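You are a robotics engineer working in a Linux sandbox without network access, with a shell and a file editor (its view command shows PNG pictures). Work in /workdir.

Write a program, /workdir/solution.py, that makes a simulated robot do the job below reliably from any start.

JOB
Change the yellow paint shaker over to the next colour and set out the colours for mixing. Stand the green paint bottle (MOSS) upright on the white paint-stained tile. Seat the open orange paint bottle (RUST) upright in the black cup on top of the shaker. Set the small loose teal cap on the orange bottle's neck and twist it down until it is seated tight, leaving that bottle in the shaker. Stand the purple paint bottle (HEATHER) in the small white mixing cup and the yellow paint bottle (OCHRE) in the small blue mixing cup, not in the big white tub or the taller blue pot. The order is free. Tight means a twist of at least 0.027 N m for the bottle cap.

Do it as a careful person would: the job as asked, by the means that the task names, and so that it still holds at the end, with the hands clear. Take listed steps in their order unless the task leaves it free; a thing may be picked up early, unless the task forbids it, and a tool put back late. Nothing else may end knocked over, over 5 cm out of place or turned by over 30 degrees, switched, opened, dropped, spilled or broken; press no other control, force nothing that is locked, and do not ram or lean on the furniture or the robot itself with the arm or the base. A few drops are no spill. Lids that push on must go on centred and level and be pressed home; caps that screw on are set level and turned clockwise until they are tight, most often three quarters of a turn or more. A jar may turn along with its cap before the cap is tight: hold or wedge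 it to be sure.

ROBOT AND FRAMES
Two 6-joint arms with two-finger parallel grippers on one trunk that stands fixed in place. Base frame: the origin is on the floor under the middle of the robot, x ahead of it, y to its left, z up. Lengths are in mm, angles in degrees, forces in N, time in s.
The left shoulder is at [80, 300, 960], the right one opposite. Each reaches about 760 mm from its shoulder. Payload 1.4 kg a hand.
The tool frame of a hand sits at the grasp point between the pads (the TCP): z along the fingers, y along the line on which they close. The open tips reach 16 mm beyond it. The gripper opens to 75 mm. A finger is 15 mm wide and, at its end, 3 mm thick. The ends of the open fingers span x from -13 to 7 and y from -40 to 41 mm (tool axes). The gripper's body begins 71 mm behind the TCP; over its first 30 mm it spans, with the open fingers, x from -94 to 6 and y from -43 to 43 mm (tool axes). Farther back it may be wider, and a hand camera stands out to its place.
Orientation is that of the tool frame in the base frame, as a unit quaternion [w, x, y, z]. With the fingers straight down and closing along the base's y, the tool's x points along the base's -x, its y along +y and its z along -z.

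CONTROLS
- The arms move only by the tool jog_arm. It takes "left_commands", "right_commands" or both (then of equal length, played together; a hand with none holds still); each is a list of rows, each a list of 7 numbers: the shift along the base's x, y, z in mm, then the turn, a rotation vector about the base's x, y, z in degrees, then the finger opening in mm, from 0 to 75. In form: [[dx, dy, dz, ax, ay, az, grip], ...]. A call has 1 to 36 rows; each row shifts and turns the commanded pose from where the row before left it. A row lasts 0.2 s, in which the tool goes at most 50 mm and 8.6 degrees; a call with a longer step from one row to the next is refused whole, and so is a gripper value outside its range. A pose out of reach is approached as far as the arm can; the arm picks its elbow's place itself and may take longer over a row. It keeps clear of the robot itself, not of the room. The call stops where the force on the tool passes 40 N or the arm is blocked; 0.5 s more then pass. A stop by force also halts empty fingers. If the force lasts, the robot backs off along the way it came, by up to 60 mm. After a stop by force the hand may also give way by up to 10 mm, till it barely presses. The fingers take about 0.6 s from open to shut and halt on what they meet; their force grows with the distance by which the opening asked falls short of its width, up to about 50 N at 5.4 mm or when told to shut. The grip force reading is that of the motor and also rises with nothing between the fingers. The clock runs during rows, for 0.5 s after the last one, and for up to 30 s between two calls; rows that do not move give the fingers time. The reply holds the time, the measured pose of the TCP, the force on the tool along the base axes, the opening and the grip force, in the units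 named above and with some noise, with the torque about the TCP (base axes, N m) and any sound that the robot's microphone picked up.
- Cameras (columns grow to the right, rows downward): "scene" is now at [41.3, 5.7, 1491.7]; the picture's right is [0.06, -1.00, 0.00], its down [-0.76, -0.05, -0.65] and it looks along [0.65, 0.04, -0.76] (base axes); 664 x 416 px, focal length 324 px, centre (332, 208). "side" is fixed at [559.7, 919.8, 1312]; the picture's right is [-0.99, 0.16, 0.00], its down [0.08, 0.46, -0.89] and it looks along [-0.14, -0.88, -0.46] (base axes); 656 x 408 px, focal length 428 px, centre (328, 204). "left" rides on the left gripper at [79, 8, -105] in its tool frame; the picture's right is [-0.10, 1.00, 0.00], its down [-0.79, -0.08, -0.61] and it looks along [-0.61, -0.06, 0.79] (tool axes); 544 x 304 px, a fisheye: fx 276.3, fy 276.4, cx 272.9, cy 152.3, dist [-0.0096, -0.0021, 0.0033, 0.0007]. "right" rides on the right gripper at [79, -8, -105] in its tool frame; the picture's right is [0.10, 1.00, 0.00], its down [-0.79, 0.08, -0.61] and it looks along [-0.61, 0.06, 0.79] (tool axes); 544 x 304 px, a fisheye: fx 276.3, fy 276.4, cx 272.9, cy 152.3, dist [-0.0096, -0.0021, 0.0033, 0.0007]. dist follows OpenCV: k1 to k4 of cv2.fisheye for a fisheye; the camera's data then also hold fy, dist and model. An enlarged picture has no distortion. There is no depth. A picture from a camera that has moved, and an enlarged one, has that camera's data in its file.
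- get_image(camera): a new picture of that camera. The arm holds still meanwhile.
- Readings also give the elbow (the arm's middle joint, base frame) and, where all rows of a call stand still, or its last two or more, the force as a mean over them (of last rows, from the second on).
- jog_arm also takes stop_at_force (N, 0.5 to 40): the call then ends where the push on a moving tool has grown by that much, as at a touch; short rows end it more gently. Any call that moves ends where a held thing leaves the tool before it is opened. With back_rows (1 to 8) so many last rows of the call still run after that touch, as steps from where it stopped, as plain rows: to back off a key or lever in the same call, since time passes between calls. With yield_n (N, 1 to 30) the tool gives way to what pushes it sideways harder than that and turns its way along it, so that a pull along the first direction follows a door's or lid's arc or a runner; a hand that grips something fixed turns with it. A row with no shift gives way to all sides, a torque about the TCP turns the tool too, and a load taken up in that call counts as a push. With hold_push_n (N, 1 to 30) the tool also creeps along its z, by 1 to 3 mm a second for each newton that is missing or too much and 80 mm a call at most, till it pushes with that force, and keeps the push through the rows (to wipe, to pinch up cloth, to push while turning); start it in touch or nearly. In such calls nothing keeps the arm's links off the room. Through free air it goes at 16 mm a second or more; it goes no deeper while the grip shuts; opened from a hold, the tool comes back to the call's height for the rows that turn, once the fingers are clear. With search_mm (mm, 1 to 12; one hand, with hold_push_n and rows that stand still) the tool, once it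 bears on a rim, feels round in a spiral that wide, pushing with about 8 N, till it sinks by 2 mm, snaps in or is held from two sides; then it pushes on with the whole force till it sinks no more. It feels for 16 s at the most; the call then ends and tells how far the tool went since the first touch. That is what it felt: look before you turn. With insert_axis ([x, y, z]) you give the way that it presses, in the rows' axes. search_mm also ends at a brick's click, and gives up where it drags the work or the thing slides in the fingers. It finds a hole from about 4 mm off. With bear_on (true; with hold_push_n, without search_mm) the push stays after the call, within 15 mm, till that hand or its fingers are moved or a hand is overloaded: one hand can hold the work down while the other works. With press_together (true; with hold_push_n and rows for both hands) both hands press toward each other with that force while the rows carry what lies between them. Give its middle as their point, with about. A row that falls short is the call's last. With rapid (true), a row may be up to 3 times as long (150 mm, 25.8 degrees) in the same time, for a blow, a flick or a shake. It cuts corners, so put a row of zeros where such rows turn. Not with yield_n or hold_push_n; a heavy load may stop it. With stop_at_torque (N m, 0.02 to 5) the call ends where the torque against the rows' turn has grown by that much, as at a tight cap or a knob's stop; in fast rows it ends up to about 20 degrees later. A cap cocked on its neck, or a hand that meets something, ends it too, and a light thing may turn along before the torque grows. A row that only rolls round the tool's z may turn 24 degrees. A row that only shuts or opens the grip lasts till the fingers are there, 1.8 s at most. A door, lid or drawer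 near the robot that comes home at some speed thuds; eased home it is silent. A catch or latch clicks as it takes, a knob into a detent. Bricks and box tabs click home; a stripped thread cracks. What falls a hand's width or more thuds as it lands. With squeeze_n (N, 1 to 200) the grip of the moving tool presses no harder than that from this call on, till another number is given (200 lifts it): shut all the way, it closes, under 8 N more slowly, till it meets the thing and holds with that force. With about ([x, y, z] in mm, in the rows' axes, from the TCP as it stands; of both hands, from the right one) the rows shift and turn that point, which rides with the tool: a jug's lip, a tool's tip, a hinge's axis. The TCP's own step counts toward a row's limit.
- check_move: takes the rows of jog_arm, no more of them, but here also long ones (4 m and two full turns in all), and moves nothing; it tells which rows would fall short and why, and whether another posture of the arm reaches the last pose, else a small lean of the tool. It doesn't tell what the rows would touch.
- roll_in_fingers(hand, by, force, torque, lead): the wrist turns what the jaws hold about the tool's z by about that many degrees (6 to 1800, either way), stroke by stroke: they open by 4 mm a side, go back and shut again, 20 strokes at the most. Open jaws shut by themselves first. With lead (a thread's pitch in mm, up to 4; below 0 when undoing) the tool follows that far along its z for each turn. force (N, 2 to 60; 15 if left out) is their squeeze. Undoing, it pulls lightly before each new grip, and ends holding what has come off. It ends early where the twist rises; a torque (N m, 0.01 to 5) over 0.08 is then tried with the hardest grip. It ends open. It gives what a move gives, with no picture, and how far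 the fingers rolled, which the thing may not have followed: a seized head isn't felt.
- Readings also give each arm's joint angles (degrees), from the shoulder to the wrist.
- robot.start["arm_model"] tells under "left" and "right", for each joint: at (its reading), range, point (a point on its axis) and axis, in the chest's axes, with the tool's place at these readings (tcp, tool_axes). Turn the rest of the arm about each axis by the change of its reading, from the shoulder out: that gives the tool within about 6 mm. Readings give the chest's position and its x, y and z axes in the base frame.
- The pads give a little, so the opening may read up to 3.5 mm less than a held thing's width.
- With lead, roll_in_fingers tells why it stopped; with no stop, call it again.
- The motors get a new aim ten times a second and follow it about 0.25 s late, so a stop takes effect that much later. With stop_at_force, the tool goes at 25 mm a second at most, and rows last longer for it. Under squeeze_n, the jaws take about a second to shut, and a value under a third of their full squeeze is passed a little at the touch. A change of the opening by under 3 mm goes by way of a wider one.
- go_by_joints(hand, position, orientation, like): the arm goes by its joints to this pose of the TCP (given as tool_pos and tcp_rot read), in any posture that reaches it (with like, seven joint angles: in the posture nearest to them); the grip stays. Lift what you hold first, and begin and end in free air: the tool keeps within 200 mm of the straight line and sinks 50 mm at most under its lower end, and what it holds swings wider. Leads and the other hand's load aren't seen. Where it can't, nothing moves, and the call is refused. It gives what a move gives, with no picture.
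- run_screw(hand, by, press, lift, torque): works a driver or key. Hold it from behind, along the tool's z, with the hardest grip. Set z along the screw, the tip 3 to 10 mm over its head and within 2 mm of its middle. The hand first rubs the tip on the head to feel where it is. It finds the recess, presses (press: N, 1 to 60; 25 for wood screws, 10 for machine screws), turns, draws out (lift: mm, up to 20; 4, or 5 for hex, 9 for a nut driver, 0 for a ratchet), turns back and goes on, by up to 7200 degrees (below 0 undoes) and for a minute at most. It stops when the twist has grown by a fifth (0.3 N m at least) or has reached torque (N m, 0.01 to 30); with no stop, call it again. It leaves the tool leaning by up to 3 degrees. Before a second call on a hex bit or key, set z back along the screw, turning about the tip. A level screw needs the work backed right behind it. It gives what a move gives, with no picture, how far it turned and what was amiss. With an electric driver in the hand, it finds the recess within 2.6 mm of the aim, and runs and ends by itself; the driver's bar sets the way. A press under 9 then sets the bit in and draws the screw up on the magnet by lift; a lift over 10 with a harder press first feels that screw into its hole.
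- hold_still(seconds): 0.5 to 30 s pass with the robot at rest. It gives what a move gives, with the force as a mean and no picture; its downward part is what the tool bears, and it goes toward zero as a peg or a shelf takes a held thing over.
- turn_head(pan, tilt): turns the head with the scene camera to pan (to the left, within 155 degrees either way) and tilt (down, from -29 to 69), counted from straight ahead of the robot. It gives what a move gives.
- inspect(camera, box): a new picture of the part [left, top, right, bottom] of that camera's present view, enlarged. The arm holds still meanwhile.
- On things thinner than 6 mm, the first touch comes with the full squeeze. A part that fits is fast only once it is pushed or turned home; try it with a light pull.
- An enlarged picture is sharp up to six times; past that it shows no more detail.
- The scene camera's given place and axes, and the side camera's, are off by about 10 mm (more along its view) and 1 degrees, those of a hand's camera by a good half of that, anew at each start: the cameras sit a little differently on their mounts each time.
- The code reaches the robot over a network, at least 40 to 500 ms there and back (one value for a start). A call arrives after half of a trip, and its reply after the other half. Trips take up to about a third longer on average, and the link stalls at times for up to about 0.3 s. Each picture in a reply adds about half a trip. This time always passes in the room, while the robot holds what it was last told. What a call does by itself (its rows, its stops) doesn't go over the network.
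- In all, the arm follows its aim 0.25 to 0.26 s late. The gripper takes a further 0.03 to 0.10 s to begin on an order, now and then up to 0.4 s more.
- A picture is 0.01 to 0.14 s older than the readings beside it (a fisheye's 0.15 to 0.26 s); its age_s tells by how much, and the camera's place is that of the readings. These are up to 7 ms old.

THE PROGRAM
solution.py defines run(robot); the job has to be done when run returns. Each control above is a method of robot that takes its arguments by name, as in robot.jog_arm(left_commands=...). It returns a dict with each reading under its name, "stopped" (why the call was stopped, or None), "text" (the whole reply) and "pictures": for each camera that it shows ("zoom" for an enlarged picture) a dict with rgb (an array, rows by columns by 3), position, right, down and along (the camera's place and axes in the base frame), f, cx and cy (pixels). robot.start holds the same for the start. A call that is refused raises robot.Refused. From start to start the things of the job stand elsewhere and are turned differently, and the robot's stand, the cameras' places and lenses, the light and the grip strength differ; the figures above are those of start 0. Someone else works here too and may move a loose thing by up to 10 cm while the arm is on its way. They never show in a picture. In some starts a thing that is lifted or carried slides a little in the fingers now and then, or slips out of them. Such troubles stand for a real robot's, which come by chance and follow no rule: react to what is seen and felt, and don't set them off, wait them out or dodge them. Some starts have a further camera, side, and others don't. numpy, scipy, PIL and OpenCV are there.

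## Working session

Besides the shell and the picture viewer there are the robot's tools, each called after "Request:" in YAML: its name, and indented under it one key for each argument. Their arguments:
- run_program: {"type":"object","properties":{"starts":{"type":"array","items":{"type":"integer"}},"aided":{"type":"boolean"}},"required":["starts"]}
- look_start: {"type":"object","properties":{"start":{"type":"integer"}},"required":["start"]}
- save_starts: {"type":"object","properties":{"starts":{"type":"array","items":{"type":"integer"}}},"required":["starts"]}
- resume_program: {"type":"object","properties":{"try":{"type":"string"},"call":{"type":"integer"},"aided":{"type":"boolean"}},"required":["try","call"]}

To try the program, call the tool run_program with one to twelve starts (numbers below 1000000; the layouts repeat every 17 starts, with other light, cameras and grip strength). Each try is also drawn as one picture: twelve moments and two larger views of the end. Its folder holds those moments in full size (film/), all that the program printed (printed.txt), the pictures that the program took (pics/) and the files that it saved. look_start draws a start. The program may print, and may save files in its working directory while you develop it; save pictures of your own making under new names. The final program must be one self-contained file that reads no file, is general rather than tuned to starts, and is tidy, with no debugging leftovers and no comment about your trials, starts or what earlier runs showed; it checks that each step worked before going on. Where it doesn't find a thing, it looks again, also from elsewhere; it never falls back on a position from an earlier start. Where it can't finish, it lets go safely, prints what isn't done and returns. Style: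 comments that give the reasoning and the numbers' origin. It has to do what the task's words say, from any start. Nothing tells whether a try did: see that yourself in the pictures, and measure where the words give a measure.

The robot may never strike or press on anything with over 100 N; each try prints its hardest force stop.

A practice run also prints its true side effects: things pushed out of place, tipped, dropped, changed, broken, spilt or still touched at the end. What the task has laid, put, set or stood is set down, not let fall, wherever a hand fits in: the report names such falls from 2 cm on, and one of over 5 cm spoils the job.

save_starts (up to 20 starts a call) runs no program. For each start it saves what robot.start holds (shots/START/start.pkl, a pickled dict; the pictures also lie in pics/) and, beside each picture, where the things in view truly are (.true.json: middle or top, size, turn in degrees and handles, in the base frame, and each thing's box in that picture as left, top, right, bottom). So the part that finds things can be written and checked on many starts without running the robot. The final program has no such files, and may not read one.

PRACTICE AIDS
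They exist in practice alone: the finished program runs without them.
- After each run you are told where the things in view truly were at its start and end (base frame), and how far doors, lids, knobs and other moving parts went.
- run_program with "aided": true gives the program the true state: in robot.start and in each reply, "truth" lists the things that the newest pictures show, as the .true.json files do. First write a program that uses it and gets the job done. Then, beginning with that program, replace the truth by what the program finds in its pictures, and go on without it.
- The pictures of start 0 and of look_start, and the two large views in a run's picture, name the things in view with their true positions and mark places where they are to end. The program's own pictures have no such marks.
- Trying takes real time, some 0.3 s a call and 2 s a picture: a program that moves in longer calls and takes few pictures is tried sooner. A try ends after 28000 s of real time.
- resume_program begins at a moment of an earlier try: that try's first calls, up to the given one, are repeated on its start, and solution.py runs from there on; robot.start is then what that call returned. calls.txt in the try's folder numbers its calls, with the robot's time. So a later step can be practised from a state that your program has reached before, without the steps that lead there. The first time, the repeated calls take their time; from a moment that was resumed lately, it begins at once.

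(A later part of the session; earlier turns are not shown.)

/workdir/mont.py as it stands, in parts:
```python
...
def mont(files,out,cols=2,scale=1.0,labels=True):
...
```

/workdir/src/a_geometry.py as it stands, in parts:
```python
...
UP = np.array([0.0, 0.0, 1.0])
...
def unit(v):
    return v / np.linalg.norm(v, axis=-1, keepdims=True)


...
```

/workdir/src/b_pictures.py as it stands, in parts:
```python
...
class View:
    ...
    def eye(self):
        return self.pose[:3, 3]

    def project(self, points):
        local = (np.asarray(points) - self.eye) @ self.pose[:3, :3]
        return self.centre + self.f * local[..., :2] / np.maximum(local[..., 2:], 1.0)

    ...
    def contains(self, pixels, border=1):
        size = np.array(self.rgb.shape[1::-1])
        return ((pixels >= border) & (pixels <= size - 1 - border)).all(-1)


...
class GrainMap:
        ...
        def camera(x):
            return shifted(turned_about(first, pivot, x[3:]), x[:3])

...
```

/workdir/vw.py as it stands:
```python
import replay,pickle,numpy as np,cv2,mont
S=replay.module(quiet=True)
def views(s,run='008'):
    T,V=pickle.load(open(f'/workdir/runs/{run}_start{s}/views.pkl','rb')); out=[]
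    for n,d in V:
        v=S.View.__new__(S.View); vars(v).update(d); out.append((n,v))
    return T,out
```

View /workdir/v/a.png

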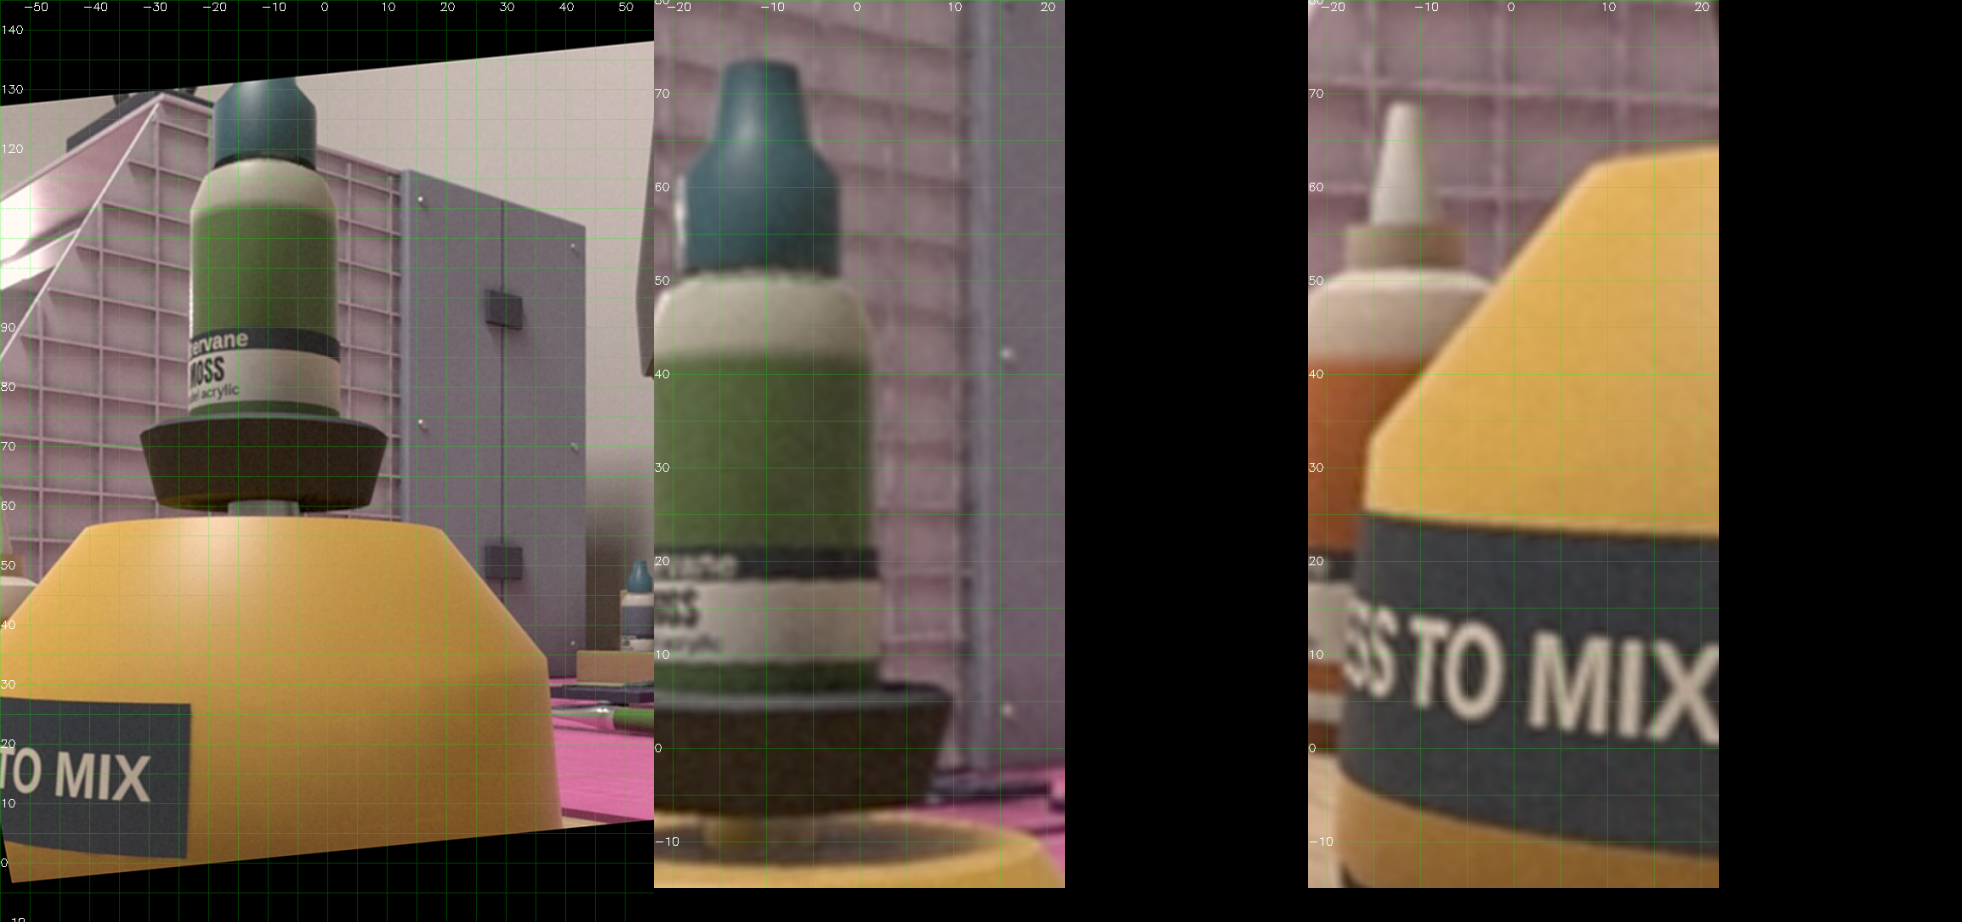

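```bash
cd /workdir && cat > src/c_shapes.py <<'EOF'


# ---------------------------------------------------------------- shapes

class Shape:
    """A thing turned on a lathe: nodes of (height, radius, colour up to the next node).

    The nodes run from the middle of the foot, up the outside, to the axis again.
    """

    def __init__(self, *nodes, hollow=False):
        self.nodes, self.hollow = nodes, hollow
        self.z, self.r = np.array([node[:2] for node in nodes], float).T
        self.colours = np.array([COLOUR_NAMES.index(node[2]) for node in nodes[:-1]])
        self.normals = unit(np.c_[np.diff(self.z), -np.diff(self.r)])  # (outward, up)
        self.lengths = np.hypot(np.diff(self.z), np.diff(self.r))
        self.height, self.radius = self.z.max(), self.r.max()
        self.size = np.hypot(self.height / 2, self.radius)

    def raised(self, by):
        return [(z + by, *rest) for z, *rest in self.nodes[1:]]

    def spots(self, k, along, angles):
        """Points on the k-th band, at a fraction along it and an angle round the axis."""
        along, angles = np.broadcast_arrays(along, angles)
        z, r = (v[k] + along.ravel() * (v[k + 1] - v[k]) for v in (self.z, self.r))
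        return np.c_[r * np.cos(angles.ravel()), r * np.sin(angles.ravel()), z]

    @cached_property
    def skin(self):
        """Evenly spread points of the surface, with their normals and colours."""
        step, points, bands = self.radius / 4, [], []
        for k, length in enumerate(self.lengths):
            for along in evenly(length / step):
                radius = self.r[k] + along * (self.r[k + 1] - self.r[k])
                points.append(self.spots(k, along, 2 * np.pi * evenly(2 * np.pi * radius / step)))
                bands += [k] * len(points[-1])
        points, normals = np.vstack(points), self.normals[bands]
        return points, np.c_[unit(points[:, :2]) * normals[:, :1], normals[:, 1]], self.colours[bands]

    def hides(self, points, eye):
        """Whether the shape itself stands between its points and the eye."""
        steps = np.arange(1.0, 2 * self.size, 0.5)
        probes = points[:, None] + unit(eye - points)[:, None] * steps[:, None]
        top = self.z.argmax() + 1
        depth = np.interp(probes[..., 2], self.z[1:top], self.r[1:top], -1, -1) - np.hypot(*probes.T[:2]).T
        return ((depth > 0.1) & (depth < (1.2 if self.hollow else np.inf))).any(1)

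    def face(self, eye):
        """The skin's points that an eye sees, their colours and their shares of the sight."""
        points, normals, colours = self.skin
        share = (normals * unit(eye - points)).sum(1)
        seen = share > 0.3
        seen[seen] = ~self.hides(points[seen], eye)
        return points[seen], colours[seen], share[seen]

    def edges(self, eye):
        """The outline and the borders between colours that an eye sees.

        Returns points, directions along the edge, and the colours to the edge's
        left and right as the eye sees it (-1 for whatever lies behind).
        """
        heading, distance = np.arctan2(eye[1], eye[0]), np.hypot(*eye[:2])
        outward, up = self.normals.T
        # A band faces the eye within this angle of the heading, or beyond it on a cup's inside.
        cosine = (self.r[:-1] - up * (eye[2] - self.z[:-1]) / (outward + 1e-9)) / distance
        limit, step, found = np.arccos(np.clip(cosine, -1, 1)), self.radius / 8, []

        def faces(k, angles):
            return (np.abs(angles) < limit[k]) == (outward[k] >= 0)

        for k, length in enumerate(self.lengths):
            for side in (-1, 1) if abs(cosine[k]) < 1 and outward[k] > 0 else ():
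                along = evenly(length / step)
                points, onward = (self.spots(k, along + d, heading + side * limit[k]) for d in (0, side))
                found.append((points, unit(onward - points), [self.colours[k], -1]))
            if k > 0:
                angles = 2 * np.pi * (evenly(2 * np.pi * self.r[k] / step) - 0.5)
                sides = np.where([faces(k, angles), faces(k - 1, angles)], self.colours[[k, k - 1], None], -1).T
                border = sides[:, 0] != sides[:, 1]
                points, sides = self.spots(k, 0, heading + angles[border]), sides[border]
                found.append((points, np.cross(UP, points) / self.r[k], sides))
        points, directions = (np.vstack([part[i] for part in found]) for i in (0, 1))
        sides = np.vstack([np.broadcast_to(part[2], (len(part[0]), 2)) for part in found])
        seen = ~self.hides(points, eye)
        return points[seen], directions[seen], sides[seen]


def evenly(count):
    """The middles of about `count` equal parts of 0..1."""
    count = max(1, round(count))
    return (np.arange(count) + 0.5) / count


# The profiles are measured in side-on pictures from a calibrated hand camera.
CAP = Shape((0, 0, "teal"), (0, 8.5, "teal"), (9.6, 8.5, "teal"), (13.2, 5.3, "teal"), (22.2, 4, "teal"), (22.2, 0))
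CAP_SEAT = 51.0  # the height of a tight cap's rim over the bottle's foot
SHAKER = Shape((0, 0, "black"), (0, 50, "black"), (3, 50.3, "yellow"), (34, 48, "yellow"), (56, 30, "yellow"),
               (56, 17.9, "black"), (60, 18, "black"), (72, 21, "black"), (73.5, 19, "black"), (73.5, 0))
SHAKER_FLOOR, CUP_FLOOR, TILE_TOP = 66.0, 3.0, 7.0


def bottle_shape(colour, capped):
    body = [(0, 0, colour), (0, 11.3, colour), (1.5, 12.3, colour), (10, 12.4, "white"), (18, 12.4, "black"),
            (21.3, 12.3, colour), (40.3, 12.3, "white"), (45.5, 12.2, "white"), (49, 10, "white")]
    nozzle = [(51, 6.3, "white"), (55.5, 6.3, "white"), (55.5, 3.6, "white"), (69, 1.5, "white"), (69, 0)]
    return Shape(*body, *(CAP.raised(CAP_SEAT) if capped else nozzle))


def cup_shape(colour):
    return Shape((0, 0, colour), (0, 18, colour), (42, 24, colour), (42, 22.7, colour),
                 (CUP_FLOOR, 17, colour), (CUP_FLOOR, 0), hollow=True)
EOF
python3 - <<'EOF'
from vw import *
ims=[]
for s in (0,2,6,9,12,15):
    T,V=views(s)
    for n,v in V:
        if v.camera=='scene' and n!='survey': ims.append((v.rgb*v.gain).clip(0,255).astype(np.uint8)[90:330,230:434,::-1])
    print([n for n,v in V if v.camera=='scene' and n!='survey'],[v.gain.round(2) for n,v in (V[0],V[-13],V[-1])])
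mont.mont(ims,'v/a.png',8,1)
EOF
```

```text
['green', 'purple', 'yellow', 'orange', 'white', 'blue', 'tile', 'cap'] [array([1.13, 1.09, 1.04]), array([1.12, 1.11, 1.06]), array([1.02, 0.98, 0.94])]
['green', 'purple', 'yellow', 'orange', 'white', 'blue', 'tile', 'cap'] [array([1.03, 0.99, 0.95]), array([1.11, 1.04, 0.98]), array([1.08, 1.06, 1.02])]
['green', 'purple', 'yellow', 'orange', 'white', 'blue', 'tile', 'cap'] [array([1.05, 1.07, 1.06]), array([1.2 , 1.28, 1.2 ]), array([1.29, 1.26, 1.19])]
['green', 'purple', 'yellow', 'orange', 'white', 'blue', 'tile', 'cap'] [array([1.16, 1.08, 0.99]), array([1.27, 1.23, 1.14]), array([1.2 , 1.15, 1.04])]
['green', 'purple', 'yellow', 'orange', 'white', 'blue', 'tile', 'cap'] [array([1.18, 1.2 , 1.18]), array([1.37, 1.41, 1.33]), array([1.18, 1.16, 1.11])]
['green', 'purple', 'yellow', 'orange', 'white', 'blue', 'tile', 'cap'] [array([1.15, 1.15, 1.12]), array([1.31, 1.3 , 1.22]), array([1.27, 1.27, 1.22])]
```

View /workdir/v/a.png

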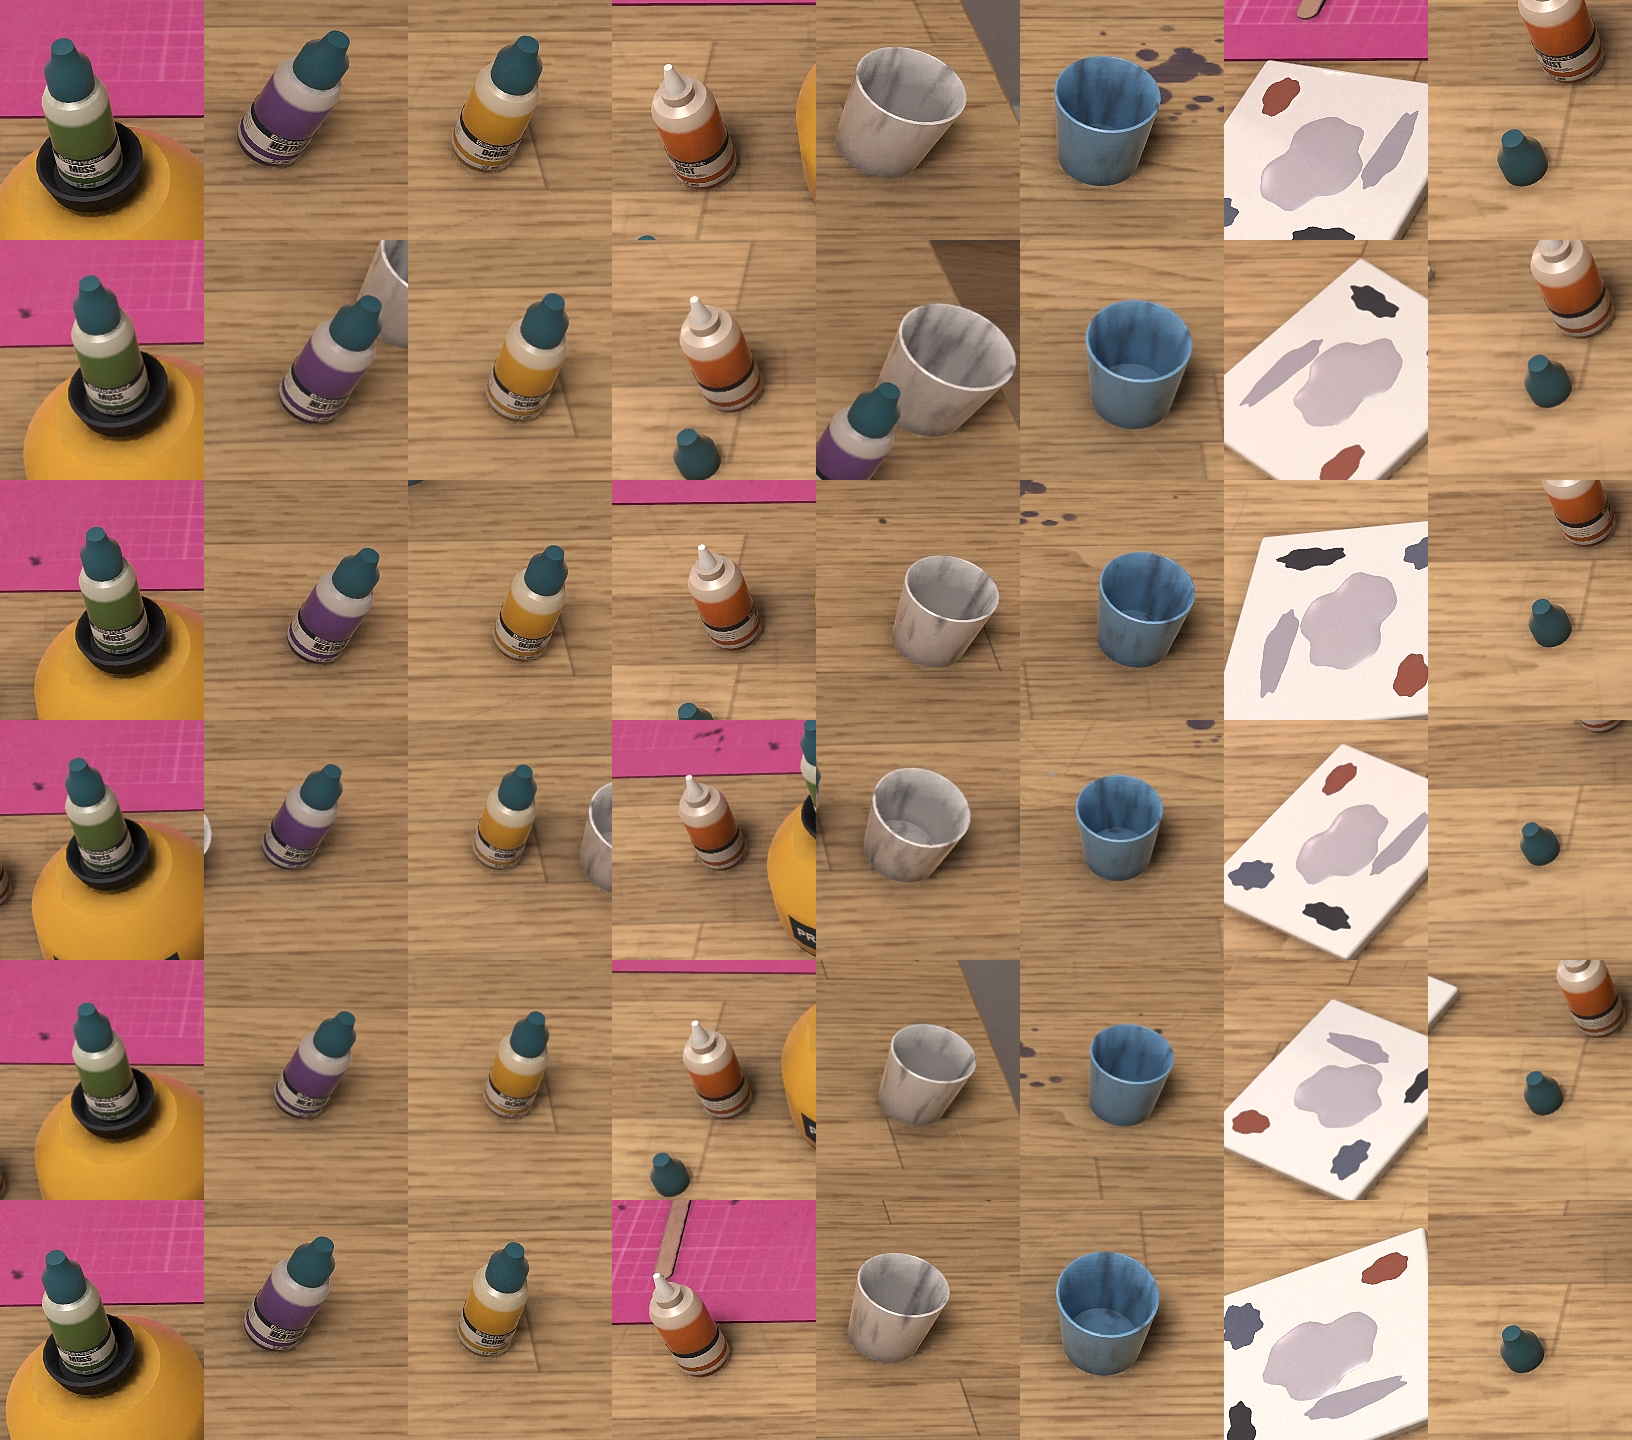

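```bash
cd /workdir && python3 - <<'EOF'
from vw import *
ims=[]
for s in (0,2,6,9,12,15):
    T,V=views(s)
    x,y=np.meshgrid(np.arange(1150,230,-1.5),np.arange(750,-620,-1.5),indexing='ij'); P=np.dstack([x,y,0*x+800]); M=np.zeros(P.shape,np.uint8)
    for n,v in V:
        if n=='survey':
            u=v.project(P).astype(np.float32); ok=v.contains(u); M[ok]=cv2.remap((v.rgb*v.gain).clip(0,255).astype(np.uint8)[...,::-1],u,None,1)[ok]
    ims.append(M)
mont.mont(ims,'v/a.png',2,0.9)
EOF
```

```text
(no output)
```

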